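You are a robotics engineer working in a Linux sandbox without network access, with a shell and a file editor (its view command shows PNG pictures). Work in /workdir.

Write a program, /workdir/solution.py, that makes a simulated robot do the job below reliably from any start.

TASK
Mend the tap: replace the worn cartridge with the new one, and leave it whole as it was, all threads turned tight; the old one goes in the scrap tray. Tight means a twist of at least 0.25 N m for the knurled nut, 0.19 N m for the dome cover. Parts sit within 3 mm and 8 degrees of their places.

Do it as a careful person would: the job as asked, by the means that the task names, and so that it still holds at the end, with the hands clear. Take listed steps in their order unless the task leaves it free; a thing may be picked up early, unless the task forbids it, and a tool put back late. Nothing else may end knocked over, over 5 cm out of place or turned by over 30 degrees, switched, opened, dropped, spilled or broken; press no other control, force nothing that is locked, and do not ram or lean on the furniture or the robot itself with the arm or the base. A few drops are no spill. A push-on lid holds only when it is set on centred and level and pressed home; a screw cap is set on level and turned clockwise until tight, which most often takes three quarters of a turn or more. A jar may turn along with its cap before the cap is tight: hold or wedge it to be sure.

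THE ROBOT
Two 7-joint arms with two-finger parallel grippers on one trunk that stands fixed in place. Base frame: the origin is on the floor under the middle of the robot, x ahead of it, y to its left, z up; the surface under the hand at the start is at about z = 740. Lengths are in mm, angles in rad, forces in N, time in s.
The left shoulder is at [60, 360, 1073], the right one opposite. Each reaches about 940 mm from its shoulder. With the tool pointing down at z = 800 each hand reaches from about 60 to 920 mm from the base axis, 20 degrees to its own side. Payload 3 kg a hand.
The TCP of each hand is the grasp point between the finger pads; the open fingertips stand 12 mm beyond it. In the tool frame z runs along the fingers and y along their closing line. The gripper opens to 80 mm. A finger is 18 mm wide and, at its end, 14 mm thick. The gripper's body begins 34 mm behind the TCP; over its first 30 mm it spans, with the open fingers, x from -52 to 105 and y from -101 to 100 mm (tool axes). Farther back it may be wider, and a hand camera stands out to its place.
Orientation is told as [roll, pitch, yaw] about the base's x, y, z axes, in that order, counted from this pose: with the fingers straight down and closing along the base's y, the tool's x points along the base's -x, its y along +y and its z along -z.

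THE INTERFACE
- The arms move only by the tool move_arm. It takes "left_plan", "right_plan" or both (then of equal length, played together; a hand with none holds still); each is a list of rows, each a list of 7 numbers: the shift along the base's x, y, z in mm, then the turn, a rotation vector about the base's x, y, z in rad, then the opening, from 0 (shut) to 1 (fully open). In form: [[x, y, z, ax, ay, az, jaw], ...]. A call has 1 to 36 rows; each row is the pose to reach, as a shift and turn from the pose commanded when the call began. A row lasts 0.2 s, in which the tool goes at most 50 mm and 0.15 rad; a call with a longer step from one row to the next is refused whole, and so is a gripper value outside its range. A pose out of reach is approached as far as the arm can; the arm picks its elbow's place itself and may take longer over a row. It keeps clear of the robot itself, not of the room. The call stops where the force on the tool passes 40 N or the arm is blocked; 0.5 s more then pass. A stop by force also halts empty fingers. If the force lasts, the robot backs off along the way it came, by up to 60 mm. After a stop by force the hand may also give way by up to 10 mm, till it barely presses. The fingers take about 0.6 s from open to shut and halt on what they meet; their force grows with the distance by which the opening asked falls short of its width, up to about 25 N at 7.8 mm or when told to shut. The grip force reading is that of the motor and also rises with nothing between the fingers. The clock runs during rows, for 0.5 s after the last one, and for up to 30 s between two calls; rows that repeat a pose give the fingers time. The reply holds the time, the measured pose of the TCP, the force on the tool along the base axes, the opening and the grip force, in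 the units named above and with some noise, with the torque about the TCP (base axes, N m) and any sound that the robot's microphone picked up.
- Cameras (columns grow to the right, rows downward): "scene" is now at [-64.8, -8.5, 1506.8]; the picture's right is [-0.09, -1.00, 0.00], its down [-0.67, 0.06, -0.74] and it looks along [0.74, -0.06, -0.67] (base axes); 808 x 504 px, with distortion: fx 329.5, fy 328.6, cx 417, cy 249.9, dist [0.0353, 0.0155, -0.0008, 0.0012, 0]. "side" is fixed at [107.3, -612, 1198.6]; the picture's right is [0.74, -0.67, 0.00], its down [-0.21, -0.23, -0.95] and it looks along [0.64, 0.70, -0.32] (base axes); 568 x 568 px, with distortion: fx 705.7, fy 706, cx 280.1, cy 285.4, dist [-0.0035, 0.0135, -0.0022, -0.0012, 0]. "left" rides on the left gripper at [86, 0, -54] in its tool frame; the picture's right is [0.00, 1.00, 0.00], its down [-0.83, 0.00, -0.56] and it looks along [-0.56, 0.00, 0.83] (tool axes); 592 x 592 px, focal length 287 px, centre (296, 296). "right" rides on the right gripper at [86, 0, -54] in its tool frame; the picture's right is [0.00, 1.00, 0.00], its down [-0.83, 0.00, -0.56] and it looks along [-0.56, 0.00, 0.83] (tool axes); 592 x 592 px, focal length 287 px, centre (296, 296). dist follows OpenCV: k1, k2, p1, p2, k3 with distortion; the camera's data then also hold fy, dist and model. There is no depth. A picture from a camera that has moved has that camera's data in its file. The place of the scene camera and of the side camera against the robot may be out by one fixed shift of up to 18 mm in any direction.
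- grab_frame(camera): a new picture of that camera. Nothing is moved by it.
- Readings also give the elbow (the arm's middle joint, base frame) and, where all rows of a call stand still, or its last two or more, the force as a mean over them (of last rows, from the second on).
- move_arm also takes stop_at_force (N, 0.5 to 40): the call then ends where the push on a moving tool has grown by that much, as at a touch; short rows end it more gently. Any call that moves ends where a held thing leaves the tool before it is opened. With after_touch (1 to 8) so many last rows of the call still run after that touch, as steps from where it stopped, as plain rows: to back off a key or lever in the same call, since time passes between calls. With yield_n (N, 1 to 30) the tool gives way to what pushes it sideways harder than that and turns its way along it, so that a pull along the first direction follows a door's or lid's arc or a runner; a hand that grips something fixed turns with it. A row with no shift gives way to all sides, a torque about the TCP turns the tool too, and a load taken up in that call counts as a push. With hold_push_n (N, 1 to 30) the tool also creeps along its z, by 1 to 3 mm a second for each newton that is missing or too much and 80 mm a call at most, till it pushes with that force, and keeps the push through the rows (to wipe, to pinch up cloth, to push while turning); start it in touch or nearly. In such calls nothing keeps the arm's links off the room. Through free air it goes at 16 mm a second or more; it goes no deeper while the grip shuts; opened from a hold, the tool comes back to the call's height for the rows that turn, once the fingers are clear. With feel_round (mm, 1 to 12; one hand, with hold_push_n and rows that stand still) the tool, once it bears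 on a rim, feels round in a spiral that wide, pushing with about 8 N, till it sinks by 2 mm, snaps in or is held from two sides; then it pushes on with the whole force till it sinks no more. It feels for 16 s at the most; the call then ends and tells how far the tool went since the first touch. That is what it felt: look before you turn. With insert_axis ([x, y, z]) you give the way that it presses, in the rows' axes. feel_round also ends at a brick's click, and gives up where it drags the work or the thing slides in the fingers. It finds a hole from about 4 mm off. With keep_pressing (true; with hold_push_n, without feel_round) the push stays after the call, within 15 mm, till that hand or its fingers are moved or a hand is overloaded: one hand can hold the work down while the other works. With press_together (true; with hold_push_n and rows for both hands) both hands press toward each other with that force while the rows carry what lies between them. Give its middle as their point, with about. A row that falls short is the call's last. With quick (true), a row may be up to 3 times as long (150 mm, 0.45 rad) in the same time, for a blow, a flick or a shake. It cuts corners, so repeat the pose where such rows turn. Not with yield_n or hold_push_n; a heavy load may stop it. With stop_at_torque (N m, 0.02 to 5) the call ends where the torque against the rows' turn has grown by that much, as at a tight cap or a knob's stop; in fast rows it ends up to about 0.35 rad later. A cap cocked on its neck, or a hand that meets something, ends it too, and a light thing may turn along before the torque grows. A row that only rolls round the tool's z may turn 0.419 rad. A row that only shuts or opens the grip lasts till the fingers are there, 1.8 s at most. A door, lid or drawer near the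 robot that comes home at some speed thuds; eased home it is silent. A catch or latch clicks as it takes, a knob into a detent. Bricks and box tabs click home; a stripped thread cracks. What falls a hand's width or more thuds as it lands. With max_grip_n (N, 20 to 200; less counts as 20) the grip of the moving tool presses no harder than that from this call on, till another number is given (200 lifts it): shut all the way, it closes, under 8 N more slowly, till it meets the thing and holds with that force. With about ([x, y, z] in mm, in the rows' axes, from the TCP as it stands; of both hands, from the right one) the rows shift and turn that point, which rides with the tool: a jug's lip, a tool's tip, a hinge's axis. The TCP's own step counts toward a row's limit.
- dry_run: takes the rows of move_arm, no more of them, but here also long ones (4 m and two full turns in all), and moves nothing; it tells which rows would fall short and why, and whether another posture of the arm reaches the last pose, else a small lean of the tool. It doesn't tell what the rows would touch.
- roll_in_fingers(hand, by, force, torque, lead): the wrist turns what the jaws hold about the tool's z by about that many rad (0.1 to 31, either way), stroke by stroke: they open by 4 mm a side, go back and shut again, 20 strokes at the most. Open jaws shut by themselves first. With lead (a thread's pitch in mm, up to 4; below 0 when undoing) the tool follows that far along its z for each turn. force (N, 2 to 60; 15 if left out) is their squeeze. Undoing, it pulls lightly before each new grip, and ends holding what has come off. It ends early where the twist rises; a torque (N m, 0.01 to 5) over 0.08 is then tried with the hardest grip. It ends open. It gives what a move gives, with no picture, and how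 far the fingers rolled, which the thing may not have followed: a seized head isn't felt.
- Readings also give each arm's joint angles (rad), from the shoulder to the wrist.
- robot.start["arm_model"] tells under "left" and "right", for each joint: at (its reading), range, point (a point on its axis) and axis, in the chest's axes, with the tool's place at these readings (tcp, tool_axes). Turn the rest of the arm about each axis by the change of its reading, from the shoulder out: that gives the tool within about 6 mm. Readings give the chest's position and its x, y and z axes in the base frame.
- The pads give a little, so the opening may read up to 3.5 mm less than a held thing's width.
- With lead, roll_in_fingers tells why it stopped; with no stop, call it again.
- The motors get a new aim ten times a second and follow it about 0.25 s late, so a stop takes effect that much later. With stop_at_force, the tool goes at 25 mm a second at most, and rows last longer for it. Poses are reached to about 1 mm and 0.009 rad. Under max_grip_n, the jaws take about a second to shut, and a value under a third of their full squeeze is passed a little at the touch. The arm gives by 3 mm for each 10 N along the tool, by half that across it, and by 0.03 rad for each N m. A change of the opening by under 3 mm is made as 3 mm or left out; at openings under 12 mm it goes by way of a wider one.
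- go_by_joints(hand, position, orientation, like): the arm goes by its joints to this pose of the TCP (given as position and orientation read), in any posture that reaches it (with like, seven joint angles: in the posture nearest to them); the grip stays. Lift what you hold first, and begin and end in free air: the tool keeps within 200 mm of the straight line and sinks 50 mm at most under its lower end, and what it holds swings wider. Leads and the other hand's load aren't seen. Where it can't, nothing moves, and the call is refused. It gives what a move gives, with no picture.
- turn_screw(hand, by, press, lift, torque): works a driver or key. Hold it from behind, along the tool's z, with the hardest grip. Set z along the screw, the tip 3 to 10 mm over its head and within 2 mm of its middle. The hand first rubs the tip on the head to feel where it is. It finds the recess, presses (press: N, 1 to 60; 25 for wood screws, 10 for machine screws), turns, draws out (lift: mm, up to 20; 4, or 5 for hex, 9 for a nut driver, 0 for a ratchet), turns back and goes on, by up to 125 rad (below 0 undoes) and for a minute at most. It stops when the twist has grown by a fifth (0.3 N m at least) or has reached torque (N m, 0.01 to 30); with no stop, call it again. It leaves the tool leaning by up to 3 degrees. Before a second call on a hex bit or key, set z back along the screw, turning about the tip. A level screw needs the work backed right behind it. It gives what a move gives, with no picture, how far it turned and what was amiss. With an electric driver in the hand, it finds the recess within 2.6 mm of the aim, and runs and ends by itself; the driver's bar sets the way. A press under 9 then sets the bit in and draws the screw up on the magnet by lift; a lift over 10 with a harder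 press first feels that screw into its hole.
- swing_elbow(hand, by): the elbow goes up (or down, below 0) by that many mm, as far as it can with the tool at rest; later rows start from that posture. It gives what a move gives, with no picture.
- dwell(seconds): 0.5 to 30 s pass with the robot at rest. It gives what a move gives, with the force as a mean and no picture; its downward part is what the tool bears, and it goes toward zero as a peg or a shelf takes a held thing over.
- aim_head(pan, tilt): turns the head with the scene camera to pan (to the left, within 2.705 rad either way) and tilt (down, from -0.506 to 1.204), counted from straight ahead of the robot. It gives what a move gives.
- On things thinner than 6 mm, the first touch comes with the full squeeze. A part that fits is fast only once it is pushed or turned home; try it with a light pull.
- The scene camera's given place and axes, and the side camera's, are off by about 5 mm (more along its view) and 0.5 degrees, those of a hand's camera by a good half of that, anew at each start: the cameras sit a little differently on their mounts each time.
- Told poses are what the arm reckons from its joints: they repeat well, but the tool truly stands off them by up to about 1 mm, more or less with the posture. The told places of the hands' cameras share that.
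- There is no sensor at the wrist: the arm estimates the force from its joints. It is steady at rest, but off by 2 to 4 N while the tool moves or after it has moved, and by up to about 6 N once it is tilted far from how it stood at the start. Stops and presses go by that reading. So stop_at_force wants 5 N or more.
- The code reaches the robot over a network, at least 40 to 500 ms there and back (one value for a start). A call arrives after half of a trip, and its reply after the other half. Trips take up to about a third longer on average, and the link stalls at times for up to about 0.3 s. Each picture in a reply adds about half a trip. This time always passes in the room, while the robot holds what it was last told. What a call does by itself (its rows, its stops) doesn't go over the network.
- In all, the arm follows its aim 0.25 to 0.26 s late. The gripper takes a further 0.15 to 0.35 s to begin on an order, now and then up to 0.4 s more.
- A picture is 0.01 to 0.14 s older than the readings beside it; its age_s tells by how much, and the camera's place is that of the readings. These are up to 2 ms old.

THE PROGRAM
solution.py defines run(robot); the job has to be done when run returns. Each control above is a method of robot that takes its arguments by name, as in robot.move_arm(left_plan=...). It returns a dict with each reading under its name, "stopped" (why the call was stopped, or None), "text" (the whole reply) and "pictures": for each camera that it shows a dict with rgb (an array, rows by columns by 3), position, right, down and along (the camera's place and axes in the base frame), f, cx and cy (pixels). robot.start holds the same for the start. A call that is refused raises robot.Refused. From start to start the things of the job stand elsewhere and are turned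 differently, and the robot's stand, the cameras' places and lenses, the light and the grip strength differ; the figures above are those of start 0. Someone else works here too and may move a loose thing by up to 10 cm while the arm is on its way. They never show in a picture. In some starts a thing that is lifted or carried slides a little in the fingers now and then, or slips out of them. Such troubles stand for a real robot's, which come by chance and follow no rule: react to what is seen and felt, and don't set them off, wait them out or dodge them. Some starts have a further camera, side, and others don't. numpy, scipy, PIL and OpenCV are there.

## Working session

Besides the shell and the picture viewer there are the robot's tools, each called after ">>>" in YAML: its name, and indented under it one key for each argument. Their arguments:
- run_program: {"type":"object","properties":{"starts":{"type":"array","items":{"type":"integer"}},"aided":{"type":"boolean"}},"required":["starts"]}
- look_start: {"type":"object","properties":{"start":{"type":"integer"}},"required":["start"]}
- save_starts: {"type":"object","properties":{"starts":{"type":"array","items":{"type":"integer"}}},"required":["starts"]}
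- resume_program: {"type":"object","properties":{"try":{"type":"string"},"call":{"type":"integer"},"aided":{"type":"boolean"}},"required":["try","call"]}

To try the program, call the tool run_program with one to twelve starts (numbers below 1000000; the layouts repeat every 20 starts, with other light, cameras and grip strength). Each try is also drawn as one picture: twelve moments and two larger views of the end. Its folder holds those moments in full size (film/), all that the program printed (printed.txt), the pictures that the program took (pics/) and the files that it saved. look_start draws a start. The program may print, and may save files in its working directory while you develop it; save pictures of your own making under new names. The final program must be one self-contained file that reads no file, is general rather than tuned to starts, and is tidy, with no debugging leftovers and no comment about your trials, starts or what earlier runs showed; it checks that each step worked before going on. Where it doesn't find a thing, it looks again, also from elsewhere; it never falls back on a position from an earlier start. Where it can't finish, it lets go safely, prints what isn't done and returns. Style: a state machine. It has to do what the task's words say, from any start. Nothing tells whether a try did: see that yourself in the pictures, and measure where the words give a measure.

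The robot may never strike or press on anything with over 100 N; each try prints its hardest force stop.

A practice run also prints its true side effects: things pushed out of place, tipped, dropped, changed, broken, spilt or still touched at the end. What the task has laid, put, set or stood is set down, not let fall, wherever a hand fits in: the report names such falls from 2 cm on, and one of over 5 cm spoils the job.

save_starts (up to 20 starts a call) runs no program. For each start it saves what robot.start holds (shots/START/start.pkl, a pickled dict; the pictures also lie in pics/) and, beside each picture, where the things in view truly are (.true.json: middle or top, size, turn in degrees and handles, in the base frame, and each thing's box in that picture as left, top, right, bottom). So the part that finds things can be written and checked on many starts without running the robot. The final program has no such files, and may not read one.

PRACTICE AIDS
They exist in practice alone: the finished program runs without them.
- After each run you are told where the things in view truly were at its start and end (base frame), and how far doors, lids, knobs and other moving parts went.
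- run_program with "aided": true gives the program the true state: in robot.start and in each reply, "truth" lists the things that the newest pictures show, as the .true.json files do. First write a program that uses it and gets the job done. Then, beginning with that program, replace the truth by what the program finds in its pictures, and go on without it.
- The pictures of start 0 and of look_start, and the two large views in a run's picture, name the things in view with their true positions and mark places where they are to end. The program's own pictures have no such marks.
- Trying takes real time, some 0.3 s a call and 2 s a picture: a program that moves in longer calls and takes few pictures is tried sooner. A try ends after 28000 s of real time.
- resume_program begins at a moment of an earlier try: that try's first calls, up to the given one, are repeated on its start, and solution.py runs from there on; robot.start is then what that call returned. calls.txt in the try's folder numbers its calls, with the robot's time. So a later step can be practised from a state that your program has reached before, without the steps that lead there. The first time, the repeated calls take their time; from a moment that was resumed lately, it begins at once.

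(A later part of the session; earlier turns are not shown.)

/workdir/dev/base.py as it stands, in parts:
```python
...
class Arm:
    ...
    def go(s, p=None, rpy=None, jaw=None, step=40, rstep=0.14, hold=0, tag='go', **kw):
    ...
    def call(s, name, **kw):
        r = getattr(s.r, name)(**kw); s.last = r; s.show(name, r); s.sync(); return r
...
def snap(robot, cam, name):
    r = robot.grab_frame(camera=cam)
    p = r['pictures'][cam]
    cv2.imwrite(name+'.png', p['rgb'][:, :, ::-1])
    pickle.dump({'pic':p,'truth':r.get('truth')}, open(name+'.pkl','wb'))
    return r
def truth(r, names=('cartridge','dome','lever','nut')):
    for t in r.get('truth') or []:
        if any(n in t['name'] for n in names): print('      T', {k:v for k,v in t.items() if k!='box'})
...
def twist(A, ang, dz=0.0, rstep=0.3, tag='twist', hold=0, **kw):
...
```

>>> resume_program:
  try: "006_start0"
  call: 154
  aided: true

```text
start 0: the program ran to its end; ended at 396 s after 55 calls; force stops 0; side effects: none; picture: runs/007_start0/film.png
truly, at the start (base frame, mm): new cartridge middle [652.0, -59.0, 788.0], turned 171.0 degrees; dome cover middle [690.0, 95.0, 869.0], turned -90.0 degrees; mixer lever middle [651.0, 95.0, 902.0], turned -90.0 degrees; scrap top [670.0, -235.0, 756.0], turned -90.0 degrees; scrap tray middle [670.0, -235.0, 766.0], turned -90.0 degrees; grey work shorts middle [899.0, -179.0, 773.0], its own corners (two of the hem, then the upper outer ends) [[853.0, -169.0, 741.0], [862.0, -298.0, 741.0], [966.0, -298.0, 746.0], [992.0, -149.0, 742.0]], the middle of its top edge [919.0, -255.0, 741.0], 18% lying open; old mixer tap middle [626.0, 95.0, 810.0], turned -90.0 degrees; tap kit board middle [620.0, 95.0, 746.0], turned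 -90.0 degrees
truly, at the end (base frame, mm): new cartridge middle [688.0, 94.0, 866.0], turned -90.0 degrees; knurled nut middle [589.0, 264.0, 759.0], turned -78.0 degrees; dome cover middle [679.0, 265.0, 764.0], turned 106.0 degrees; mixer lever middle [652.0, 345.0, 769.0], turned -90.0 degrees; worn cartridge middle [518.0, -51.0, 788.0], turned -90.0 degrees; scrap top [670.0, -235.0, 756.0], turned -90.0 degrees; old mixer tap middle [626.0, 95.0, 810.0], turned -90.0 degrees; tap kit board middle [620.0, 95.0, 746.0], turned -90.0 degrees; tap leaflet middle [927.0, 237.0, 873.0], turned -85.0 degrees; scrap tray middle [670.0, -235.0, 766.0], turned -90.0 degrees; grey work shorts middle [899.0, -179.0, 773.0], its own corners (two of the hem, then the upper outer ends) [[853.0, -169.0, 741.0], [862.0, -298.0, 741.0], [966.0, -298.0, 746.0], [992.0, -149.0, 742.0]], the middle of its top edge [919.0, -255.0, 741.0], 18% lying open
 'foot_top_z': [868.0, 940.0]}
  out t 365.3 [693.8, 96.6, 925.6] [0.0, 0.007, 0.002] F [-0.2, -0.3, -1.1] M [0.15, -0.04, 0.03] op 24.1 25.1 j7 0.365  
offset 0 0 0.08
  above t 366.5 [689.4, 94.8, 923.4] [-0.002, -0.008, 0.08] F [0.3, 1.0, 0.4] M [-0.03, 0.0, 0.17] op 24.1 25.2 j7 0.447  
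  insert t 372.4 [689.7, 95.3, 882.1] [0.0, -0.005, 0.08] F [0.4, -0.3, 1.7] M [-0.05, 0.08, 0.12] op 24.1 25.2 j7 0.443 STOP stopped in row 23 (left hand): the force on the tool changed by as much as was asked; the commanded pose now lies on the row's line, as far along as the tool got
      T {'name': 'new cartridge', 'centre': [688.0, 95.0, 866.0], 'size': [35.0, 38.0, 72.0], 'yaw': -85.0, 'tilt': 0, 'foot_top_z': [830.0, 902.0]}
  out t 375.1 [689.2, 95.5, 926.3] [0.0, -0.005, 0.08] F [-0.7, -0.1, 0.1] M [-0.18, -0.12, -0.24] op 24.1 24.7 j7 0.447  
offset 0 0 0.16
  above t 376.4 [689.6, 94.8, 924.6] [0.0, -0.002, 0.157] F [-0.3, -0.1, 0.5] M [0.08, -0.06, -0.1] op 24.1 25.1 j7 0.52  
  insert t 381.6 [690.7, 95.6, 889.3] [0.002, -0.002, 0.157] F [0.3, 0.4, 1.0] M [0.0, -0.19, 0.11] op 24.1 24.9 j7 0.517 STOP stopped in row 21 (left hand): the force on the tool changed by as much as was asked; the commanded pose now lies on the row's line, as far along as the tool got
      T {'name': 'new cartridge', 'centre': [689.0, 95.0, 873.0], 'size': [35.0, 38.0, 72.0], 'yaw': -81.0, 'tilt': 2, 'foot_top_z': [836.0, 910.0]}
  out t 384.1 [689.9, 94.3, 925.5] [0.002, 0.0, 0.157] F [-0.8, 0.1, -0.8] M [-0.04, 0.13, -0.08] op 24.1 24.8 j7 0.522  
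offset 0 0 0
  above t 385.4 [688.9, 94.1, 923.7] [0.002, 0.0, 0.007] F [0.5, 0.3, 0.4] M [-0.11, 0.26, 0.04] op 24.1 25.0 j7 0.382  
  insert t 391.2 [689.9, 94.5, 882.2] [0.002, 0.0, 0.007] F [-0.3, 0.3, 1.9] M [0.01, 0.12, 0.31] op 24.1 25.2 j7 0.38 STOP stopped in row 23 (left hand): the force on the tool changed by as much as was asked; the commanded pose now lies on the row's line, as far along as the tool got
      T {'name': 'new cartridge', 'centre': [688.0, 94.0, 866.0], 'size': [35.0, 38.0, 72.0], 'yaw': -90.0, 'tilt': 0, 'foot_top_z': [830.0, 902.0]}
go t 393.8 [689.9, 94.5, 882.2] [0.002, 0.0, 0.007] F [-0.4, -0.3, 1.8] M [0.02, 0.12, 0.3] op 48.1 0.0 j7 0.38  
go t 395.2 [689.2, 94.7, 939.3] [0.002, 0.0, 0.007] F [-0.4, 0.3, -0.3] M [-0.17, 0.29, 0.06] op 48.1 0.1 j7 0.386  
      T {'name': 'new cartridge', 'centre': [688.0, 94.0, 866.0], 'size': [35.0, 38.0, 72.0], 'yaw': -90.0, 'tilt': 0, 'foot_top_z': [830.0, 902.0]}
```

```bash
cd /workdir; d=$(ls -d runs/* | tail -1); echo $d; cut -c1-250 $d/printed.txt | sed "s/'size.*'yaw/yaw/; s/STOP.*/STOP/" | head -70; tail -1 $d/calls.txt
```

```text
runs/007_start0
go t 305.4 [690.3, 0.0, 960.4] [0.0, -0.002, 0.003] F [0.7, -0.2, 0.1] M [-0.1, 0.32, -0.04] op 24.1 25.7 j7 0.499  
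[670, -235, 810] left hand would fall short: row 1 (row 1: the arm would meet the other arm; short by 192.0 mm and 0.0 rad; no clear posture reaches the last pose from here)
[670, -200, 810] left hand would fall short: row 1 (row 1: the arm would meet the other arm; short by 158.0 mm and 0.0 rad; no clear posture reaches the last pose from here; it does with the tool turned by [-0.367, -0.367, 0.0] rad about the base axe
[640, -200, 810] left hand would fall short: row 1 (row 1: the arm would meet the other arm; short by 165.0 mm and 0.0 rad; no clear posture reaches the last pose from here; it does with the tool turned by [-0.524, 0.0, 0.0] rad about the base axes)
[720, -97, 804] every row is in reach
go t 309.4 [519.9, -49.7, 959.8] [0.0, -0.002, 0.003] F [0.6, 1.1, 0.5] M [-0.2, 0.01, -0.08] op 24.1 25.0 j7 0.73  
go t 311.3 [519.7, -50.0, 812.8] [-0.002, -0.002, 0.001] F [0.7, 0.3, -0.2] M [-0.21, 0.09, 0.03] op 24.1 24.7 j7 0.728  
go t 314.0 [519.6, -50.6, 804.1] [0.0, 0.0, 0.001] F [0.4, 1.2, 2.8] M [-0.31, -0.1, 0.16] op 24.1 25.2 j7 0.73 STOP
go t 315.8 [519.6, -50.6, 804.1] [0.0, 0.0, 0.001] F [0.3, 1.1, 2.7] M [-0.32, -0.11, 0.16] op 48.1 0.0 j7 0.73  
go t 317.4 [519.9, -49.5, 899.8] [0.0, 0.0, 0.001] F [0.2, -0.5, 0.5] M [0.11, 0.09, -0.05] op 48.1 0.2 j7 0.73  
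      T {'name': 'worn cartridge', 'centre': [518.0, -51.0, 788.0], yaw': -90.0, 'tilt': 0, 'foot_top_z': [752.0, 824.0]}
go t 321.7 [559.8, -60.4, 949.9] [0.002, 0.004, -1.735] F [0.4, 1.4, 0.4] M [-0.22, 0.2, -0.06] op 48.1 0.1 j7 -0.935  
go t 323.2 [652.4, -60.5, 950.0] [-0.002, 0.003, -1.73] F [-1.5, -1.0, 1.4] M [-0.04, 0.02, -0.17] op 48.1 0.1 j7 -1.019  
go t 324.8 [652.6, -60.7, 860.1] [0.002, 0.004, -1.729] F [-0.7, 1.2, 0.6] M [-0.18, 0.12, -0.07] op 48.1 0.1 j7 -1.0  
go t 328.1 [651.7, -60.2, 804.0] [0.002, 0.004, -1.729] F [-0.2, 0.6, 1.6] M [-0.1, -0.16, -0.01] op 48.1 0.0 j7 -0.991  
go t 331.3 [651.7, -60.0, 804.0] [0.002, 0.004, -1.729] F [-0.2, 0.9, 1.4] M [-0.13, -0.16, 0.0] op 24.1 25.5 j7 -0.991  
go t 333.1 [652.0, -60.0, 959.9] [-0.003, 0.002, -1.73] F [0.3, 0.6, 0.2] M [0.05, -0.19, 0.06] op 24.1 25.2 j7 -1.018  
      T {'name': 'new cartridge', 'centre': [652.0, -59.0, 944.0], yaw': 171.0, 'tilt': 0, 'foot_top_z': [908.0, 980.0]}
go t 337.4 [690.6, 94.8, 960.3] [-0.002, -0.002, -0.005] F [-1.2, -0.7, 0.0] M [-0.16, -0.04, 0.05] op 24.1 25.1 j7 0.363  
go t 338.8 [690.5, 95.6, 929.4] [0.0, -0.002, -0.007] F [0.7, -0.8, 0.0] M [-0.04, 0.0, 0.14] op 24.1 25.2 j7 0.358  
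      T {'name': 'new cartridge', 'centre': [689.0, 95.0, 914.0], yaw': -90.0, 'tilt': 0, 'foot_top_z': [877.0, 950.0]}
offset 1 0 0
  above t 340.7 [691.4, 95.8, 924.4] [-0.002, -0.002, -0.007] F [0.0, -1.4, 1.1] M [-0.02, -0.14, 0.13] op 24.1 25.1 j7 0.358  
  insert t 343.0 [691.0, 95.5, 918.3] [0.0, -0.002, -0.007] F [-0.5, 0.2, 0.9] M [-0.12, 0.0, 0.21] op 24.1 24.4 j7 0.358 STOP
      T {'name': 'new cartridge', 'centre': [690.0, 95.0, 902.0], yaw': -90.0, 'tilt': 0, 'foot_top_z': [866.0, 938.0]}
  out t 345.0 [691.0, 95.5, 925.7] [0.0, -0.002, -0.007] F [-0.5, 0.4, -0.2] M [-0.11, -0.15, -0.02] op 24.1 24.7 j7 0.358  
offset 2 0 0
  above t 346.2 [692.4, 94.3, 924.2] [0.0, -0.002, 0.002] F [-0.9, 0.8, 0.9] M [-0.25, -0.12, 0.05] op 24.1 25.3 j7 0.367  
  insert t 348.4 [691.9, 94.3, 918.9] [0.0, 0.0, 0.002] F [-0.6, 0.4, 1.2] M [-0.17, -0.08, 0.11] op 24.1 24.1 j7 0.367 STOP
      T {'name': 'new cartridge', 'centre': [690.0, 94.0, 903.0], yaw': -90.0, 'tilt': 0, 'foot_top_z': [867.0, 939.0]}
  out t 350.3 [691.7, 94.4, 926.1] [0.0, -0.002, 0.002] F [-0.2, 0.2, -0.9] M [-0.13, -0.19, -0.15] op 24.1 24.8 j7 0.368  
offset 0 2 0
  above t 351.5 [690.2, 97.7, 923.7] [-0.002, -0.002, 0.002] F [0.6, -0.3, 0.6] M [-0.05, -0.18, -0.1] op 24.1 25.1 j7 0.365  
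  insert t 357.3 [690.0, 95.8, 882.1] [-0.002, -0.002, 0.0] F [0.3, -2.0, 1.9] M [-0.25, -0.09, 0.18] op 24.1 24.7 j7 0.363 STOP
      T {'name': 'new cartridge', 'centre': [689.0, 95.0, 866.0], yaw': -90.0, 'tilt': 0, 'foot_top_z': [830.0, 902.0]}
  out t 360.1 [690.0, 98.2, 925.2] [0.0, -0.002, 0.002] F [0.4, 0.2, -0.2] M [-0.02, 0.11, 0.0] op 24.1 25.0 j7 0.367  
offset 3 0 0
  above t 361.3 [693.3, 96.9, 924.1] [0.0, 0.007, 0.002] F [-0.4, -0.6, -0.3] M [-0.02, 0.02, 0.08] op 24.1 24.4 j7 0.363  
  insert t 363.4 [693.7, 96.7, 920.3] [0.0, 0.007, 0.002] F [-0.6, -0.3, 0.8] M [0.1, 0.06, 0.14] op 24.1 24.7 j7 0.363 STOP
      T {'name': 'new cartridge', 'centre': [692.0, 96.0, 904.0], yaw': -90.0, 'tilt': 0, 'foot_top_z': [868.0, 940.0]}
  out t 365.3 [693.8, 96.6, 925.6] [0.0, 0.007, 0.002] F [-0.2, -0.3, -1.1] M [0.15, -0.04, 0.03] op 24.1 25.1 j7 0.365  
offset 0 0 0.08
  above t 366.5 [689.4, 94.8, 923.4] [-0.002, -0.008, 0.08] F [0.3, 1.0, 0.4] M [-0.03, 0.0, 0.17] op 24.1 25.2 j7 0.447  
  insert t 372.4 [689.7, 95.3, 882.1] [0.0, -0.005, 0.08] F [0.4, -0.3, 1.7] M [-0.05, 0.08, 0.12] op 24.1 25.2 j7 0.443 STOP
      T {'name': 'new cartridge', 'centre': [688.0, 95.0, 866.0], yaw': -85.0, 'tilt': 0, 'foot_top_z': [830.0, 902.0]}
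  out t 375.1 [689.2, 95.5, 926.3] [0.0, -0.005, 0.08] F [-0.7, -0.1, 0.1] M [-0.18, -0.12, -0.24] op 24.1 24.7 j7 0.447  
offset 0 0 0.16
  above t 376.4 [689.6, 94.8, 924.6] [0.0, -0.002, 0.157] F [-0.3, -0.1, 0.5] M [0.08, -0.06, -0.1] op 24.1 25.1 j7 0.52  
  insert t 381.6 [690.7, 95.6, 889.3] [0.002, -0.002, 0.157] F [0.3, 0.4, 1.0] M [0.0, -0.19, 0.11] op 24.1 24.9 j7 0.517 STOP
      T {'name': 'new cartridge', 'centre': [689.0, 95.0, 873.0], yaw': -81.0, 'tilt': 2, 'foot_top_z': [836.0, 910.0]}
  out t 384.1 [689.9, 94.3, 925.5] [0.002, 0.0, 0.157] F [-0.8, 0.1, -0.8] M [-0.04, 0.13, -0.08] op 24.1 24.8 j7 0.522  
offset 0 0 0
  above t 385.4 [688.9, 94.1, 923.7] [0.002, 0.0, 0.007] F [0.5, 0.3, 0.4] M [-0.11, 0.26, 0.04] op 24.1 25.0 j7 0.382  
  insert t 391.2 [689.9, 94.5, 882.2] [0.002, 0.0, 0.007] F [-0.3, 0.3, 1.9] M [0.01, 0.12, 0.31] op 24.1 25.2 j7 0.38 STOP
      T {'name': 'new cartridge', 'centre': [688.0, 94.0, 866.0], yaw': -90.0, 'tilt': 0, 'foot_top_z': [830.0, 902.0]}
go t 393.8 [689.9, 94.5, 882.2] [0.002, 0.0, 0.007] F [-0.4, -0.3, 1.8] M [0.02, 0.12, 0.3] op 48.1 0.0 j7 0.38  
go t 395.2 [689.2, 94.7, 939.3] [0.002, 0.0, 0.007] F [-0.4, 0.3, -0.3] M [-0.17, 0.29, 0.06] op 48.1 0.1 j7 0.386  
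      T {'name': 'new cartridge', 'centre': [688.0, 94.0, 866.0], yaw': -90.0, 'tilt': 0, 'foot_top_z': [830.0, 902.0]}
209 395.7 s grab_frame
```

```bash
cd /workdir
cat >> dev/base.py <<'E'
def fine(A,p,tol=0.25,n=4):
    p=np.array(p,float)
    for i in range(n):
        e=p-np.array(A.last[A.h+'_position'])
        if np.linalg.norm(e)<tol: break
        A.go(A.p+e*0.9,tag='   fine')
E
cat > dev/e7.py <<'E'
def run(robot):
    L, R = Arm(robot,'left'), Arm(robot,'right')
    X,Y=690,95
    L.go([589.4,264.4,940],[0,0,0],jaw=0.85); L.go([589.4,264.4,780]); L.go([589.4,264.4,765],step=5)
    L.go(jaw=0,hold=1); L.go([589.4,264.4,940]); L.go([X,Y,940]); L.go([X,Y,920]); fine(L,[X,Y,920]); r=snap(robot,'left','g_over'); truth(r,('nut',))
    L.go([L.p[0],L.p[1],868],step=2,stop_at_force=6,tag='on'); r=snap(robot,'left','g_on'); truth(r,('nut',))
    twist(L,1.4,rstep=0.3,hold_push_n=4); r=snap(robot,'left','g_on2'); truth(r,('nut',))
    for k in range(7):
        r=twist(L,-3.6,dz=-0.86,rstep=0.2,stop_at_torque=0.2,tag='screw'); rr=snap(robot,'left','g_s%d'%k); truth(rr,('nut',))
        if r['stopped']: print(r['stopped']); break
        L.go(jaw=0.8,hold=1); twist(L,3.6,rstep=0.4); L.go(jaw=0,hold=1)
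    for k in range(4):
        twist(L,-0.03,tag='more',hold=2)
    rr=snap(robot,'left','g_end'); truth(rr,('nut',))
E
cat dev/base.py dev/e7.py > solution.py
```

```text
(no output)
```

>>> resume_program:
  try: "007_start0"
  call: 209
  aided: true

```text
start 0: the program ran to its end; ended at 451 s after 28 calls; force stops 0; side effects: mt nut is still touched; picture: runs/008_start0/film.png
truly, at the start (base frame, mm): new cartridge middle [652.0, -59.0, 788.0], turned 171.0 degrees; dome cover middle [690.0, 95.0, 869.0], turned -90.0 degrees; mixer lever middle [651.0, 95.0, 902.0], turned -90.0 degrees; scrap top [670.0, -235.0, 756.0], turned -90.0 degrees; scrap tray middle [670.0, -235.0, 766.0], turned -90.0 degrees; grey work shorts middle [899.0, -179.0, 773.0], its own corners (two of the hem, then the upper outer ends) [[853.0, -169.0, 741.0], [862.0, -298.0, 741.0], [966.0, -298.0, 746.0], [992.0, -149.0, 742.0]], the middle of its top edge [919.0, -255.0, 741.0], 18% lying open; old mixer tap middle [626.0, 95.0, 810.0], turned -90.0 degrees; tap kit board middle [620.0, 95.0, 746.0], turned -90.0 degrees
truly, at the end (base frame, mm): new cartridge middle [689.0, 95.0, 866.0], turned -89.0 degrees; knurled nut middle [691.0, 95.0, 868.0], turned -134.0 degrees; dome cover middle [679.0, 265.0, 764.0], turned 106.0 degrees; mixer lever middle [652.0, 345.0, 769.0], turned -90.0 degrees; worn cartridge middle [518.0, -51.0, 788.0], turned -90.0 degrees; scrap top [670.0, -235.0, 756.0], turned -90.0 degrees; old mixer tap middle [626.0, 94.0, 810.0], turned -89.0 degrees; tap kit board middle [620.0, 95.0, 746.0], turned -90.0 degrees; tap leaflet middle [927.0, 237.0, 873.0], turned -85.0 degrees; scrap tray middle [670.0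, -235.0, 766.0], turned -90.0 degrees; grey work shorts middle [899.0, -179.0, 773.0], its own corners (two of the hem, then the upper outer ends) [[853.0, -169.0, 741.0], [862.0, -298.0, 741.0], [966.0, -298.0, 746.0], [992.0, -149.0, 742.0]], the middle of its top edge [919.0, -255.0, 741.0], 18% lying open
p_z': [908.0, 922.0]}
on t 420.4 [690.2, 95.2, 875.0] [-0.002, 0.002, -0.002] F [0.1, 0.2, 1.7] M [0.0, -0.05, -0.02] op 47.4 25.0 j7 0.368 STOP stopped in row 25 (left hand): the force on the tool changed by as much as was asked; the commanded pose now lies on the row's line, as far along as the tool got
      T {'name': 'knurled nut', 'centre': [690.0, 95.0, 869.0], 'size': [49.0, 49.0, 14.0], 'yaw': -78.0, 'tilt': 0, 'foot_top_z': [862.0, 877.0]}
twist t 423.1 [690.3, 95.0, 873.5] [0.0, 0.007, 1.391] F [0.8, 0.8, 3.6] M [-0.02, 0.14, -0.33] op 48.1 25.4 j7 1.641  
      T {'name': 'knurled nut', 'centre': [691.0, 95.0, 869.0], 'size': [49.0, 49.0, 14.0], 'yaw': -75.0, 'tilt': 0, 'foot_top_z': [862.0, 877.0]}
screw t 428.8 [691.0, 95.6, 872.7] [-0.002, 0.005, -2.206] F [-0.3, 2.8, 3.8] M [-0.23, -0.04, 0.05] op 48.1 24.8 j7 -1.628  
      T {'name': 'knurled nut', 'centre': [691.0, 95.0, 869.0], 'size': [49.0, 49.0, 14.0], 'yaw': 79.0, 'tilt': 0, 'foot_top_z': [861.0, 876.0]}
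go t 431.8 [691.0, 95.7, 872.7] [-0.002, 0.003, -2.209] F [0.0, -0.2, 1.4] M [-0.19, -0.04, 0.04] op 64.0 0.0 j7 -1.632  
twist t 434.6 [690.2, 95.2, 871.3] [-0.006, 0.004, 1.403] F [-0.3, -0.7, 0.2] M [-0.09, 0.02, -0.03] op 64.0 0.1 j7 1.667  
go t 436.4 [690.3, 95.2, 871.6] [-0.007, 0.003, 1.395] F [-0.4, -0.1, 0.7] M [-0.17, 0.03, 0.0] op 48.1 24.7 j7 1.658  
screw t 442.7 [690.6, 95.7, 870.8] [-0.007, 0.005, -2.215] F [-0.2, 0.9, 0.0] M [-0.02, -0.11, 0.16] op 48.1 25.5 j7 -1.623 STOP stopped in row 18 (left hand): the torque grew by the amount asked; the commanded pose is now the measured one
      T {'name': 'knurled nut', 'centre': [691.0, 95.0, 868.0], 'size': [49.0, 49.0, 14.0], 'yaw': -128.0, 'tilt': 0, 'foot_top_z': [860.0, 875.0]}
stopped in row 18 (left hand): the torque grew by the amount asked; the commanded pose is now the measured one
more t 444.9 [690.6, 95.7, 870.8] [-0.007, 0.005, -2.238] F [0.0, 0.1, 0.0] M [-0.06, -0.13, 0.2] op 48.1 24.6 j7 -1.644  
more t 446.5 [690.6, 95.7, 870.8] [-0.007, 0.005, -2.269] F [0.0, -0.1, 0.4] M [-0.06, -0.06, 0.19] op 48.1 24.6 j7 -1.672  
more t 448.1 [690.7, 95.7, 870.8] [-0.007, 0.005, -2.3] F [-0.7, 0.2, 0.9] M [-0.09, -0.23, 0.19] op 48.1 24.5 j7 -1.7  
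more t 449.7 [690.8, 95.7, 870.8] [-0.007, 0.005, -2.33] F [-0.5, -0.2, 0.9] M [-0.01, -0.17, 0.08] op 48.1 25.1 j7 -1.728  
      T {'name': 'knurled nut', 'centre': [691.0, 95.0, 868.0], 'size': [49.0, 49.0, 14.0], 'yaw': -134.0, 'tilt': 0, 'foot_top_z': [860.0, 875.0]}
```

```bash
cd /workdir; d=$(ls -d runs/* | tail -1); echo $d; cut -c1-250 $d/printed.txt | sed "s/'size.*'yaw/yaw/; s/STOP.*/STOP/" | head -30; tail -1 $d/calls.txt
```

```text
runs/008_start0
go t 397.9 [589.2, 264.4, 939.7] [-0.003, -0.002, -0.003] F [0.3, -0.9, 0.1] M [0.17, 0.12, -0.09] op 68.1 0.1 j7 0.15  
go t 399.7 [589.6, 264.6, 780.3] [-0.002, 0.002, -0.002] F [-0.5, -0.6, 1.6] M [-0.15, -0.06, 0.0] op 68.1 0.1 j7 0.103  
go t 401.3 [589.3, 264.0, 765.0] [-0.002, 0.002, -0.002] F [0.2, 0.4, 1.5] M [-0.07, 0.07, 0.08] op 68.1 0.0 j7 0.098  
go t 403.6 [589.2, 264.2, 764.9] [-0.002, 0.002, -0.002] F [-0.1, 0.4, 1.8] M [-0.07, 0.08, 0.08] op 47.4 24.8 j7 0.098  
go t 405.6 [589.7, 264.3, 940.4] [-0.002, 0.003, -0.002] F [0.7, 0.4, -1.2] M [-0.14, 0.18, -0.22] op 47.4 24.9 j7 0.157  
go t 407.6 [690.4, 94.5, 940.4] [0.0, 0.002, -0.002] F [-0.7, -0.3, -0.2] M [-0.25, -0.06, -0.09] op 47.4 25.0 j7 0.384  
go t 408.9 [690.1, 94.3, 920.1] [0.0, 0.002, -0.004] F [0.8, 0.5, 0.0] M [-0.2, 0.08, 0.08] op 47.4 24.8 j7 0.372  
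   fine t 410.1 [690.4, 95.6, 920.2] [-0.002, 0.002, -0.002] F [0.1, -0.1, -0.3] M [-0.09, 0.0, 0.07] op 47.4 25.1 j7 0.37  
   fine t 411.3 [689.0, 94.5, 919.8] [0.0, 0.002, -0.002] F [0.1, -0.7, 0.1] M [0.05, 0.03, 0.06] op 47.4 24.7 j7 0.372  
   fine t 412.5 [690.3, 95.6, 919.6] [-0.002, 0.002, -0.002] F [-0.2, -0.4, -0.1] M [-0.05, -0.03, 0.04] op 47.4 24.9 j7 0.37  
   fine t 413.6 [690.2, 94.5, 920.8] [0.0, 0.002, -0.002] F [-0.4, 0.2, 0.4] M [-0.11, -0.02, -0.02] op 47.4 25.0 j7 0.372  
      T {'name': 'knurled nut', 'centre': [690.0, 94.0, 915.0], yaw': -78.0, 'tilt': 0, 'foot_top_z': [908.0, 922.0]}
on t 420.4 [690.2, 95.2, 875.0] [-0.002, 0.002, -0.002] F [0.1, 0.2, 1.7] M [0.0, -0.05, -0.02] op 47.4 25.0 j7 0.368 STOP
      T {'name': 'knurled nut', 'centre': [690.0, 95.0, 869.0], yaw': -78.0, 'tilt': 0, 'foot_top_z': [862.0, 877.0]}
twist t 423.1 [690.3, 95.0, 873.5] [0.0, 0.007, 1.391] F [0.8, 0.8, 3.6] M [-0.02, 0.14, -0.33] op 48.1 25.4 j7 1.641  
      T {'name': 'knurled nut', 'centre': [691.0, 95.0, 869.0], yaw': -75.0, 'tilt': 0, 'foot_top_z': [862.0, 877.0]}
screw t 428.8 [691.0, 95.6, 872.7] [-0.002, 0.005, -2.206] F [-0.3, 2.8, 3.8] M [-0.23, -0.04, 0.05] op 48.1 24.8 j7 -1.628  
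      T {'name': 'knurled nut', 'centre': [691.0, 95.0, 869.0], yaw': 79.0, 'tilt': 0, 'foot_top_z': [861.0, 876.0]}
go t 431.8 [691.0, 95.7, 872.7] [-0.002, 0.003, -2.209] F [0.0, -0.2, 1.4] M [-0.19, -0.04, 0.04] op 64.0 0.0 j7 -1.632  
twist t 434.6 [690.2, 95.2, 871.3] [-0.006, 0.004, 1.403] F [-0.3, -0.7, 0.2] M [-0.09, 0.02, -0.03] op 64.0 0.1 j7 1.667  
go t 436.4 [690.3, 95.2, 871.6] [-0.007, 0.003, 1.395] F [-0.4, -0.1, 0.7] M [-0.17, 0.03, 0.0] op 48.1 24.7 j7 1.658  
screw t 442.7 [690.6, 95.7, 870.8] [-0.007, 0.005, -2.215] F [-0.2, 0.9, 0.0] M [-0.02, -0.11, 0.16] op 48.1 25.5 j7 -1.623 STOP
      T {'name': 'knurled nut', 'centre': [691.0, 95.0, 868.0], yaw': -128.0, 'tilt': 0, 'foot_top_z': [860.0, 875.0]}
stopped in row 18 (left hand): the torque grew by the amount asked; the commanded pose is now the measured one
more t 444.9 [690.6, 95.7, 870.8] [-0.007, 0.005, -2.238] F [0.0, 0.1, 0.0] M [-0.06, -0.13, 0.2] op 48.1 24.6 j7 -1.644  
more t 446.5 [690.6, 95.7, 870.8] [-0.007, 0.005, -2.269] F [0.0, -0.1, 0.4] M [-0.06, -0.06, 0.19] op 48.1 24.6 j7 -1.672  
more t 448.1 [690.7, 95.7, 870.8] [-0.007, 0.005, -2.3] F [-0.7, 0.2, 0.9] M [-0.09, -0.23, 0.19] op 48.1 24.5 j7 -1.7  
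more t 449.7 [690.8, 95.7, 870.8] [-0.007, 0.005, -2.33] F [-0.5, -0.2, 0.9] M [-0.01, -0.17, 0.08] op 48.1 25.1 j7 -1.728  
      T {'name': 'knurled nut', 'centre': [691.0, 95.0, 868.0], yaw': -134.0, 'tilt': 0, 'foot_top_z': [860.0, 875.0]}
237 450.1 s grab_frame
```

```bash
cd /workdir
cat > dev/e8.py <<'E'
def tt(robot):
    r=robot.grab_frame(camera='left')
    print('        ',[(t['name'][:7],t['centre'],t['yaw']) for t in r['truth'] if t['name'] in('knurled nut','old mixer tap')])
def run(robot):
    L, R = Arm(robot,'left'), Arm(robot,'right')
    X,Y=690,95
    for k in range(3):
        L.go(jaw=0.8,hold=1); twist(L,3.6,rstep=0.4); L.go([690.5,95,max(869,L.p[2]-0.5)]); L.go(jaw=0,hold=1)
        if k==2: break
        r=twist(L,-3.6,dz=-0.86,rstep=0.2,stop_at_torque=0.5,tag='screw'); tt(robot)
    for k in range(4):
        r=twist(L,-0.6,dz=-0.14,rstep=0.2,tag='screw'); 
    tt(robot)
    L.go(jaw=0.8,hold=1); twist(L,2.4,rstep=0.4); L.go(jaw=0,hold=1)
    for k in range(18):
        twist(L,-0.15,tag='more',hold=2); 
        if k%2: tt(robot)
E
cat dev/base.py dev/e8.py > solution.py
```

```text
(no output)
```

>>> resume_program:
  try: "008_start0"
  call: 237
  aided: true

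```text
start 0: the program ran to its end; ended at 537 s after 51 calls; force stops 0; side effects: mt nut is still touched; picture: runs/009_start0/film.png
truly, at the start (base frame, mm): new cartridge middle [652.0, -59.0, 788.0], turned 171.0 degrees; dome cover middle [690.0, 95.0, 869.0], turned -90.0 degrees; mixer lever middle [651.0, 95.0, 902.0], turned -90.0 degrees; scrap top [670.0, -235.0, 756.0], turned -90.0 degrees; scrap tray middle [670.0, -235.0, 766.0], turned -90.0 degrees; grey work shorts middle [899.0, -179.0, 773.0], its own corners (two of the hem, then the upper outer ends) [[853.0, -169.0, 741.0], [862.0, -298.0, 741.0], [966.0, -298.0, 746.0], [992.0, -149.0, 742.0]], the middle of its top edge [919.0, -255.0, 741.0], 18% lying open; old mixer tap middle [626.0, 95.0, 810.0], turned -90.0 degrees; tap kit board middle [620.0, 95.0, 746.0], turned -90.0 degrees
truly, at the end (base frame, mm): new cartridge middle [688.0, 94.0, 866.0], turned -89.0 degrees; knurled nut middle [690.0, 95.0, 865.0], turned -87.0 degrees; dome cover middle [679.0, 265.0, 764.0], turned 106.0 degrees; mixer lever middle [652.0, 345.0, 769.0], turned -90.0 degrees; worn cartridge middle [518.0, -51.0, 788.0], turned -90.0 degrees; scrap top [670.0, -235.0, 756.0], turned -90.0 degrees; old mixer tap middle [626.0, 94.0, 810.0], turned -90.0 degrees; tap kit board middle [620.0, 95.0, 746.0], turned -90.0 degrees; tap leaflet middle [927.0, 237.0, 873.0], turned -85.0 degrees; scrap tray middle [670.0, -235.0, 766.0], turned -90.0 degrees; grey work shorts middle [899.0, -179.0, 773.0], its own corners (two of the hem, then the upper outer ends) [[853.0, -169.0, 741.0], [862.0, -298.0, 741.0], [966.0, -298.0, 746.0], [992.0, -149.0, 742.0]], the middle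 of its top edge [919.0, -255.0, 741.0], 18% lying open
-0.11] op 47.7 24.6 j7 1.018  
         [('knurled', [691.0, 95.0, 865.0], 1.0), ('old mix', [626.0, 94.0, 810.0], -89.0)]
more t 510.8 [690.4, 95.4, 868.5] [-0.007, 0.005, 0.519] F [-1.2, 2.2, 1.7] M [-0.05, -0.06, -0.16] op 47.7 25.3 j7 0.878  
more t 512.4 [690.4, 95.4, 868.5] [-0.005, 0.007, 0.367] F [0.5, -0.6, 0.6] M [-0.11, -0.2, -0.17] op 47.7 25.2 j7 0.738  
         [('knurled', [691.0, 95.0, 865.0], -17.0), ('old mix', [626.0, 94.0, 810.0], -89.0)]
more t 514.7 [690.5, 95.4, 868.4] [-0.005, 0.007, 0.22] F [-0.1, -0.6, 1.3] M [0.38, 0.18, -0.12] op 47.7 25.4 j7 0.606  
more t 516.2 [690.5, 95.4, 868.4] [-0.005, 0.007, 0.075] F [0.5, 0.6, 0.7] M [-0.27, -0.04, -0.06] op 47.7 24.6 j7 0.475  
         [('knurled', [691.0, 95.0, 865.0], -34.0), ('old mix', [626.0, 94.0, 810.0], -89.0)]
more t 518.5 [690.5, 95.4, 868.3] [-0.006, 0.007, -0.082] F [-0.8, 1.6, 1.1] M [-0.16, 0.2, -0.06] op 47.7 24.9 j7 0.332  
more t 520.1 [690.5, 95.4, 868.3] [-0.005, 0.007, -0.231] F [0.6, 3.3, 0.8] M [-0.52, 0.07, -0.05] op 47.7 24.5 j7 0.199  
         [('knurled', [691.0, 95.0, 865.0], -51.0), ('old mix', [626.0, 94.0, 810.0], -89.0)]
more t 522.4 [690.5, 95.4, 868.3] [-0.004, 0.007, -0.381] F [0.7, 0.0, 1.3] M [-0.17, 0.1, 0.04] op 47.7 25.0 j7 0.063  
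more t 524.0 [690.5, 95.4, 868.3] [-0.004, 0.009, -0.53] F [0.8, 3.7, 1.0] M [-0.25, -0.06, -0.1] op 47.7 25.3 j7 -0.073  
         [('knurled', [691.0, 95.0, 865.0], -68.0), ('old mix', [626.0, 94.0, 810.0], -89.0)]
more t 526.2 [690.5, 95.4, 868.3] [-0.002, 0.009, -0.677] F [1.6, 0.2, 1.2] M [0.05, 0.11, 0.02] op 47.7 24.8 j7 -0.204  
more t 527.9 [690.6, 95.2, 868.3] [0.0, 0.007, -0.819] F [0.8, 3.1, 1.0] M [-0.34, 0.21, 0.28] op 47.7 25.2 j7 -0.332  
         [('knurled', [691.0, 95.0, 865.0], -84.0), ('old mix', [626.0, 94.0, 810.0], -89.0)]
more t 530.2 [690.6, 94.0, 868.2] [-0.002, 0.0, -0.967] F [1.5, -2.7, 1.6] M [0.05, -0.15, 0.39] op 47.7 25.0 j7 -0.468  
more t 531.9 [690.2, 94.5, 868.4] [-0.002, 0.007, -1.119] F [-0.4, 0.3, -0.1] M [0.05, -0.34, 0.31] op 48.1 25.1 j7 -0.604  
         [('knurled', [690.0, 95.0, 865.0], -87.0), ('old mix', [626.0, 94.0, 810.0], -90.0)]
more t 534.4 [690.2, 94.1, 868.7] [-0.002, 0.005, -1.278] F [-1.1, -1.4, 0.8] M [-0.22, 0.22, 0.06] op 47.4 24.4 j7 -0.747  
more t 536.0 [689.7, 95.6, 868.8] [-0.001, 0.005, -1.415] F [1.4, -0.1, 0.1] M [-0.09, 0.1, 0.54] op 48.1 25.4 j7 -0.874  
         [('knurled', [690.0, 95.0, 865.0], -87.0), ('old mix', [626.0, 94.0, 810.0], -90.0)]
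```

```bash
cd /workdir; d=$(ls -d runs/* | tail -1); echo $d; cut -c1-250 $d/printed.txt | sed "s/'size.*'yaw/yaw/; s/STOP.*/STOP/" | grep -v "^go\|^twist" | head -60; tail -1 $d/calls.txt
```

```text
runs/009_start0
screw t 463.7 [691.3, 96.1, 869.6] [-0.01, 0.005, -2.337] F [1.6, 1.6, 1.5] M [-0.42, -0.41, -0.07] op 48.1 25.3 j7 -1.726  
         [('knurled', [691.0, 95.0, 867.0], 19.0), ('old mix', [626.0, 94.0, 810.0], -89.0)]
screw t 478.2 [691.1, 95.9, 868.6] [-0.011, 0.007, -2.334] F [3.5, 1.6, 0.6] M [0.17, 0.35, 0.09] op 47.7 25.0 j7 -1.716  
         [('knurled', [691.0, 95.0, 866.0], 173.0), ('old mix', [626.0, 94.0, 810.0], -89.0)]
screw t 489.5 [690.1, 95.1, 869.0] [-0.007, 0.005, 0.669] F [-0.1, -0.2, -0.2] M [-0.36, -0.05, -0.17] op 47.4 24.7 j7 1.012  
screw t 491.1 [689.9, 95.2, 868.7] [-0.007, 0.005, 0.066] F [1.0, 0.6, 0.7] M [-0.17, 0.01, -0.15] op 47.4 24.4 j7 0.463  
screw t 492.6 [690.0, 95.5, 868.5] [-0.007, 0.005, -0.535] F [0.0, 3.2, 1.4] M [-0.29, 0.0, -0.1] op 47.4 24.8 j7 -0.086  
screw t 494.3 [690.4, 96.1, 868.4] [-0.009, 0.005, -1.138] F [-0.7, 3.8, 1.3] M [-0.16, -0.01, 0.06] op 47.4 25.3 j7 -0.632  
         [('knurled', [691.0, 95.0, 865.0], 35.0), ('old mix', [626.0, 94.0, 810.0], -89.0)]
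more t 503.0 [690.4, 95.4, 868.7] [-0.009, 0.005, 1.121] F [1.4, -0.8, 1.0] M [0.22, 0.43, -0.06] op 47.7 25.2 j7 1.428  
more t 504.6 [690.4, 95.4, 868.6] [-0.009, 0.005, 0.965] F [-1.7, 0.0, 3.1] M [0.11, 0.2, -0.24] op 47.7 24.8 j7 1.285  
         [('knurled', [691.0, 95.0, 865.0], 17.0), ('old mix', [626.0, 94.0, 810.0], -89.0)]
more t 507.0 [690.4, 95.4, 868.6] [-0.009, 0.005, 0.82] F [1.5, -0.2, 0.8] M [0.35, 0.43, -0.13] op 47.7 25.1 j7 1.152  
more t 508.6 [690.4, 95.4, 868.6] [-0.007, 0.005, 0.672] F [0.1, 1.1, 1.8] M [-0.29, -0.36, -0.11] op 47.7 24.6 j7 1.018  
         [('knurled', [691.0, 95.0, 865.0], 1.0), ('old mix', [626.0, 94.0, 810.0], -89.0)]
more t 510.8 [690.4, 95.4, 868.5] [-0.007, 0.005, 0.519] F [-1.2, 2.2, 1.7] M [-0.05, -0.06, -0.16] op 47.7 25.3 j7 0.878  
more t 512.4 [690.4, 95.4, 868.5] [-0.005, 0.007, 0.367] F [0.5, -0.6, 0.6] M [-0.11, -0.2, -0.17] op 47.7 25.2 j7 0.738  
         [('knurled', [691.0, 95.0, 865.0], -17.0), ('old mix', [626.0, 94.0, 810.0], -89.0)]
more t 514.7 [690.5, 95.4, 868.4] [-0.005, 0.007, 0.22] F [-0.1, -0.6, 1.3] M [0.38, 0.18, -0.12] op 47.7 25.4 j7 0.606  
more t 516.2 [690.5, 95.4, 868.4] [-0.005, 0.007, 0.075] F [0.5, 0.6, 0.7] M [-0.27, -0.04, -0.06] op 47.7 24.6 j7 0.475  
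         [('knurled', [691.0, 95.0, 865.0], -34.0), ('old mix', [626.0, 94.0, 810.0], -89.0)]
more t 518.5 [690.5, 95.4, 868.3] [-0.006, 0.007, -0.082] F [-0.8, 1.6, 1.1] M [-0.16, 0.2, -0.06] op 47.7 24.9 j7 0.332  
more t 520.1 [690.5, 95.4, 868.3] [-0.005, 0.007, -0.231] F [0.6, 3.3, 0.8] M [-0.52, 0.07, -0.05] op 47.7 24.5 j7 0.199  
         [('knurled', [691.0, 95.0, 865.0], -51.0), ('old mix', [626.0, 94.0, 810.0], -89.0)]
more t 522.4 [690.5, 95.4, 868.3] [-0.004, 0.007, -0.381] F [0.7, 0.0, 1.3] M [-0.17, 0.1, 0.04] op 47.7 25.0 j7 0.063  
more t 524.0 [690.5, 95.4, 868.3] [-0.004, 0.009, -0.53] F [0.8, 3.7, 1.0] M [-0.25, -0.06, -0.1] op 47.7 25.3 j7 -0.073  
         [('knurled', [691.0, 95.0, 865.0], -68.0), ('old mix', [626.0, 94.0, 810.0], -89.0)]
more t 526.2 [690.5, 95.4, 868.3] [-0.002, 0.009, -0.677] F [1.6, 0.2, 1.2] M [0.05, 0.11, 0.02] op 47.7 24.8 j7 -0.204  
more t 527.9 [690.6, 95.2, 868.3] [0.0, 0.007, -0.819] F [0.8, 3.1, 1.0] M [-0.34, 0.21, 0.28] op 47.7 25.2 j7 -0.332  
         [('knurled', [691.0, 95.0, 865.0], -84.0), ('old mix', [626.0, 94.0, 810.0], -89.0)]
more t 530.2 [690.6, 94.0, 868.2] [-0.002, 0.0, -0.967] F [1.5, -2.7, 1.6] M [0.05, -0.15, 0.39] op 47.7 25.0 j7 -0.468  
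more t 531.9 [690.2, 94.5, 868.4] [-0.002, 0.007, -1.119] F [-0.4, 0.3, -0.1] M [0.05, -0.34, 0.31] op 48.1 25.1 j7 -0.604  
         [('knurled', [690.0, 95.0, 865.0], -87.0), ('old mix', [626.0, 94.0, 810.0], -90.0)]
more t 534.4 [690.2, 94.1, 868.7] [-0.002, 0.005, -1.278] F [-1.1, -1.4, 0.8] M [-0.22, 0.22, 0.06] op 47.4 24.4 j7 -0.747  
more t 536.0 [689.7, 95.6, 868.8] [-0.001, 0.005, -1.415] F [1.4, -0.1, 0.1] M [-0.09, 0.1, 0.54] op 48.1 25.4 j7 -0.874  
         [('knurled', [690.0, 95.0, 865.0], -87.0), ('old mix', [626.0, 94.0, 810.0], -90.0)]
288 536.4 s grab_frame
```

```bash
cd /workdir
cat > dev/e9.py <<'E'
def tt(robot,n='knurled nut'):
    r=robot.grab_frame(camera='left')
    print('        ',[(t['name'][:7],t['centre'],t['yaw'],t['tilt']) for t in r['truth'] if t['name'] in(n,'old mixer tap')])
def run(robot):
    import time
    L, R = Arm(robot,'left'), Arm(robot,'right')
    X,Y=690,94.7
    L.go(jaw=0.8,hold=1,tag='open')
    for k in range(3):
        twist(L,0.7,rstep=0.4); L.go(jaw=0,hold=1,tag='shut')
        twist(L,-0.6,rstep=0.05,stop_at_torque=0.35,tag='tight'); twist(L,-0.04,tag='more',hold=1); L.go(jaw=0.8,hold=1,tag='open')
    tt(robot)
    L.go([X,Y,869.5],[0,0,0])
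    r=L.call('roll_in_fingers',hand='left',by=3,force=30,lead=1.5,torque=0.35); tt(robot)
    L.go(jaw=0.9,hold=1); L.go([X,Y,940]);L.go([679,265,940],[0,0,0]); L.go([679,265,780]); L.go([679,265,766],step=5); L.go(jaw=0,hold=1)
    L.go([679,265,940]); L.go([X,Y,940]);  L.go([X,Y,920]); tt(robot,'dome cover')
    L.go([X,Y,868],step=2,stop_at_force=6,tag='on'); tt(robot,'dome cover')
    t0=time.time()
    for k in range(3):
        r=L.call('roll_in_fingers',hand='left',by=20,force=30,lead=1.5,torque=0.3); tt(robot,'dome cover'); print(time.time()-t0)
        if r['stopped']: break
E
cat dev/base.py dev/e9.py > solution.py
```

```text
(no output)
```

>>> resume_program:
  try: "009_start0"
  call: 288
  aided: true

```text
start 0: the program ran to its end; ended at 656 s after 34 calls; force stops 0; side effects: none; picture: runs/010_start0/film.png
truly, at the start (base frame, mm): new cartridge middle [652.0, -59.0, 788.0], turned 171.0 degrees; dome cover middle [690.0, 95.0, 869.0], turned -90.0 degrees; mixer lever middle [651.0, 95.0, 902.0], turned -90.0 degrees; scrap top [670.0, -235.0, 756.0], turned -90.0 degrees; scrap tray middle [670.0, -235.0, 766.0], turned -90.0 degrees; grey work shorts middle [899.0, -179.0, 773.0], its own corners (two of the hem, then the upper outer ends) [[853.0, -169.0, 741.0], [862.0, -298.0, 741.0], [966.0, -298.0, 746.0], [992.0, -149.0, 742.0]], the middle of its top edge [919.0, -255.0, 741.0], 18% lying open; old mixer tap middle [626.0, 95.0, 810.0], turned -90.0 degrees; tap kit board middle [620.0, 95.0, 746.0], turned -90.0 degrees
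truly, at the end (base frame, mm): new cartridge middle [689.0, 94.0, 866.0], turned -90.0 degrees; knurled nut middle [691.0, 94.0, 865.0], turned -89.0 degrees; dome cover middle [691.0, 94.0, 869.0], turned 112.0 degrees; mixer lever middle [652.0, 345.0, 769.0], turned -90.0 degrees; worn cartridge middle [518.0, -51.0, 788.0], turned -90.0 degrees; scrap top [670.0, -235.0, 756.0], turned -90.0 degrees; old mixer tap middle [626.0, 95.0, 810.0], turned -91.0 degrees; tap kit board middle [620.0, 95.0, 746.0], turned -90.0 degrees; tap leaflet middle [927.0, 237.0, 873.0], turned -85.0 degrees; scrap tray middle [670.0, -235.0, 766.0], turned -90.0 degrees; grey work shorts middle [899.0, -179.0, 773.0], its own corners (two of the hem, then the upper outer ends) [[853.0, -169.0, 741.0], [862.0, -298.0, 741.0], [966.0, -298.0, 746.0], [992.0, -149.0, 742.0]], the middle of its top edge [919.0, -255.0, 741.0], 18% lying open
, 0)]
go t 568.5 [690.3, 94.9, 869.5] [0.0, 0.003, 0.007] F [0.5, 0.5, 0.5] M [0.02, 0.02, -0.15] op 64.0 0.1 j7 0.421  
roll_in_fingers t 581.3 [690.6, 94.7, 869.5] [0.0, 0.004, -0.166] F [-0.3, 0.1, -0.1] M [0.09, 0.17, -0.01] op 72.5 0.2 j7 0.262 STOP the twist at the wrist rose to the torque asked for
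      ['fingers rolled: 0.017', 'strokes: 2', 'stopped: the twist at the wrist rose to the torque asked for']
         [('knurled', [690.0, 95.0, 865.0], -88.0, 0), ('old mix', [626.0, 94.0, 810.0], -90.0, 0)]
go t 583.3 [690.6, 94.7, 869.5] [0.0, 0.004, -0.166] F [-0.3, 0.3, -0.2] M [0.08, 0.17, -0.01] op 72.5 0.2 j7 0.262  
go t 584.7 [689.6, 95.1, 939.5] [0.0, 0.005, -0.166] F [-0.3, 0.0, 0.2] M [-0.03, -0.04, 0.0] op 72.5 0.1 j7 0.258  
go t 586.7 [678.1, 265.2, 939.9] [-0.004, -0.002, -0.002] F [0.4, -0.2, 0.6] M [0.06, -0.02, -0.2] op 72.5 0.0 j7 0.143  
go t 588.5 [679.7, 265.1, 780.4] [-0.002, -0.002, -0.002] F [0.2, -0.6, 1.7] M [-0.08, 0.18, 0.05] op 72.5 0.0 j7 0.143  
go t 590.0 [678.9, 265.1, 766.2] [-0.002, 0.0, -0.002] F [0.4, -0.2, 2.1] M [-0.06, 0.08, 0.15] op 72.5 0.0 j7 0.143  
go t 592.5 [678.8, 265.1, 766.1] [-0.002, 0.0, -0.002] F [0.4, -0.3, 2.1] M [-0.05, 0.07, 0.16] op 54.8 24.4 j7 0.143  
go t 594.5 [679.1, 265.3, 939.4] [-0.002, 0.002, -0.002] F [0.1, 0.2, -0.4] M [-0.12, 0.06, -0.08] op 54.8 25.1 j7 0.147  
go t 596.5 [689.8, 95.0, 940.4] [0.0, -0.002, -0.002] F [-0.7, -0.4, 0.1] M [0.06, 0.02, 0.0] op 54.8 24.7 j7 0.417  
go t 597.7 [689.8, 94.3, 920.3] [-0.002, -0.002, -0.002] F [-1.2, 0.1, 1.5] M [-0.12, -0.04, 0.01] op 54.8 25.3 j7 0.419  
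         [('dome co', [690.0, 94.0, 919.0], 106.0, 0), ('old mix', [626.0, 94.0, 810.0], -90.0, 0)]
on t 604.4 [689.9, 94.7, 873.1] [-0.002, 0.0, -0.002] F [-0.7, 0.3, 1.2] M [-0.02, 0.08, 0.05] op 54.8 24.9 j7 0.421 STOP stopped in row 25 (left hand): the force on the tool changed by as much as was asked; the commanded pose now lies on the row's line, as far along as the tool got
         [('dome co', [690.0, 94.0, 872.0], 106.0, 0), ('old mix', [626.0, 94.0, 810.0], -90.0, 0)]
roll_in_fingers t 655.2 [690.3, 94.4, 870.1] [0.0, -0.007, -2.115] F [-0.4, -0.1, 2.0] M [-0.08, 0.27, 0.03] op 69.6 0.1 j7 -1.524 STOP the twist at the wrist rose to the torque asked for
      ['fingers rolled: 12.322', 'strokes: 6', 'stopped: the twist at the wrist rose to the torque asked for']
         [('dome co', [691.0, 94.0, 869.0], 112.0, 0), ('old mix', [626.0, 95.0, 810.0], -91.0, 0)]
75.95760321617126
```

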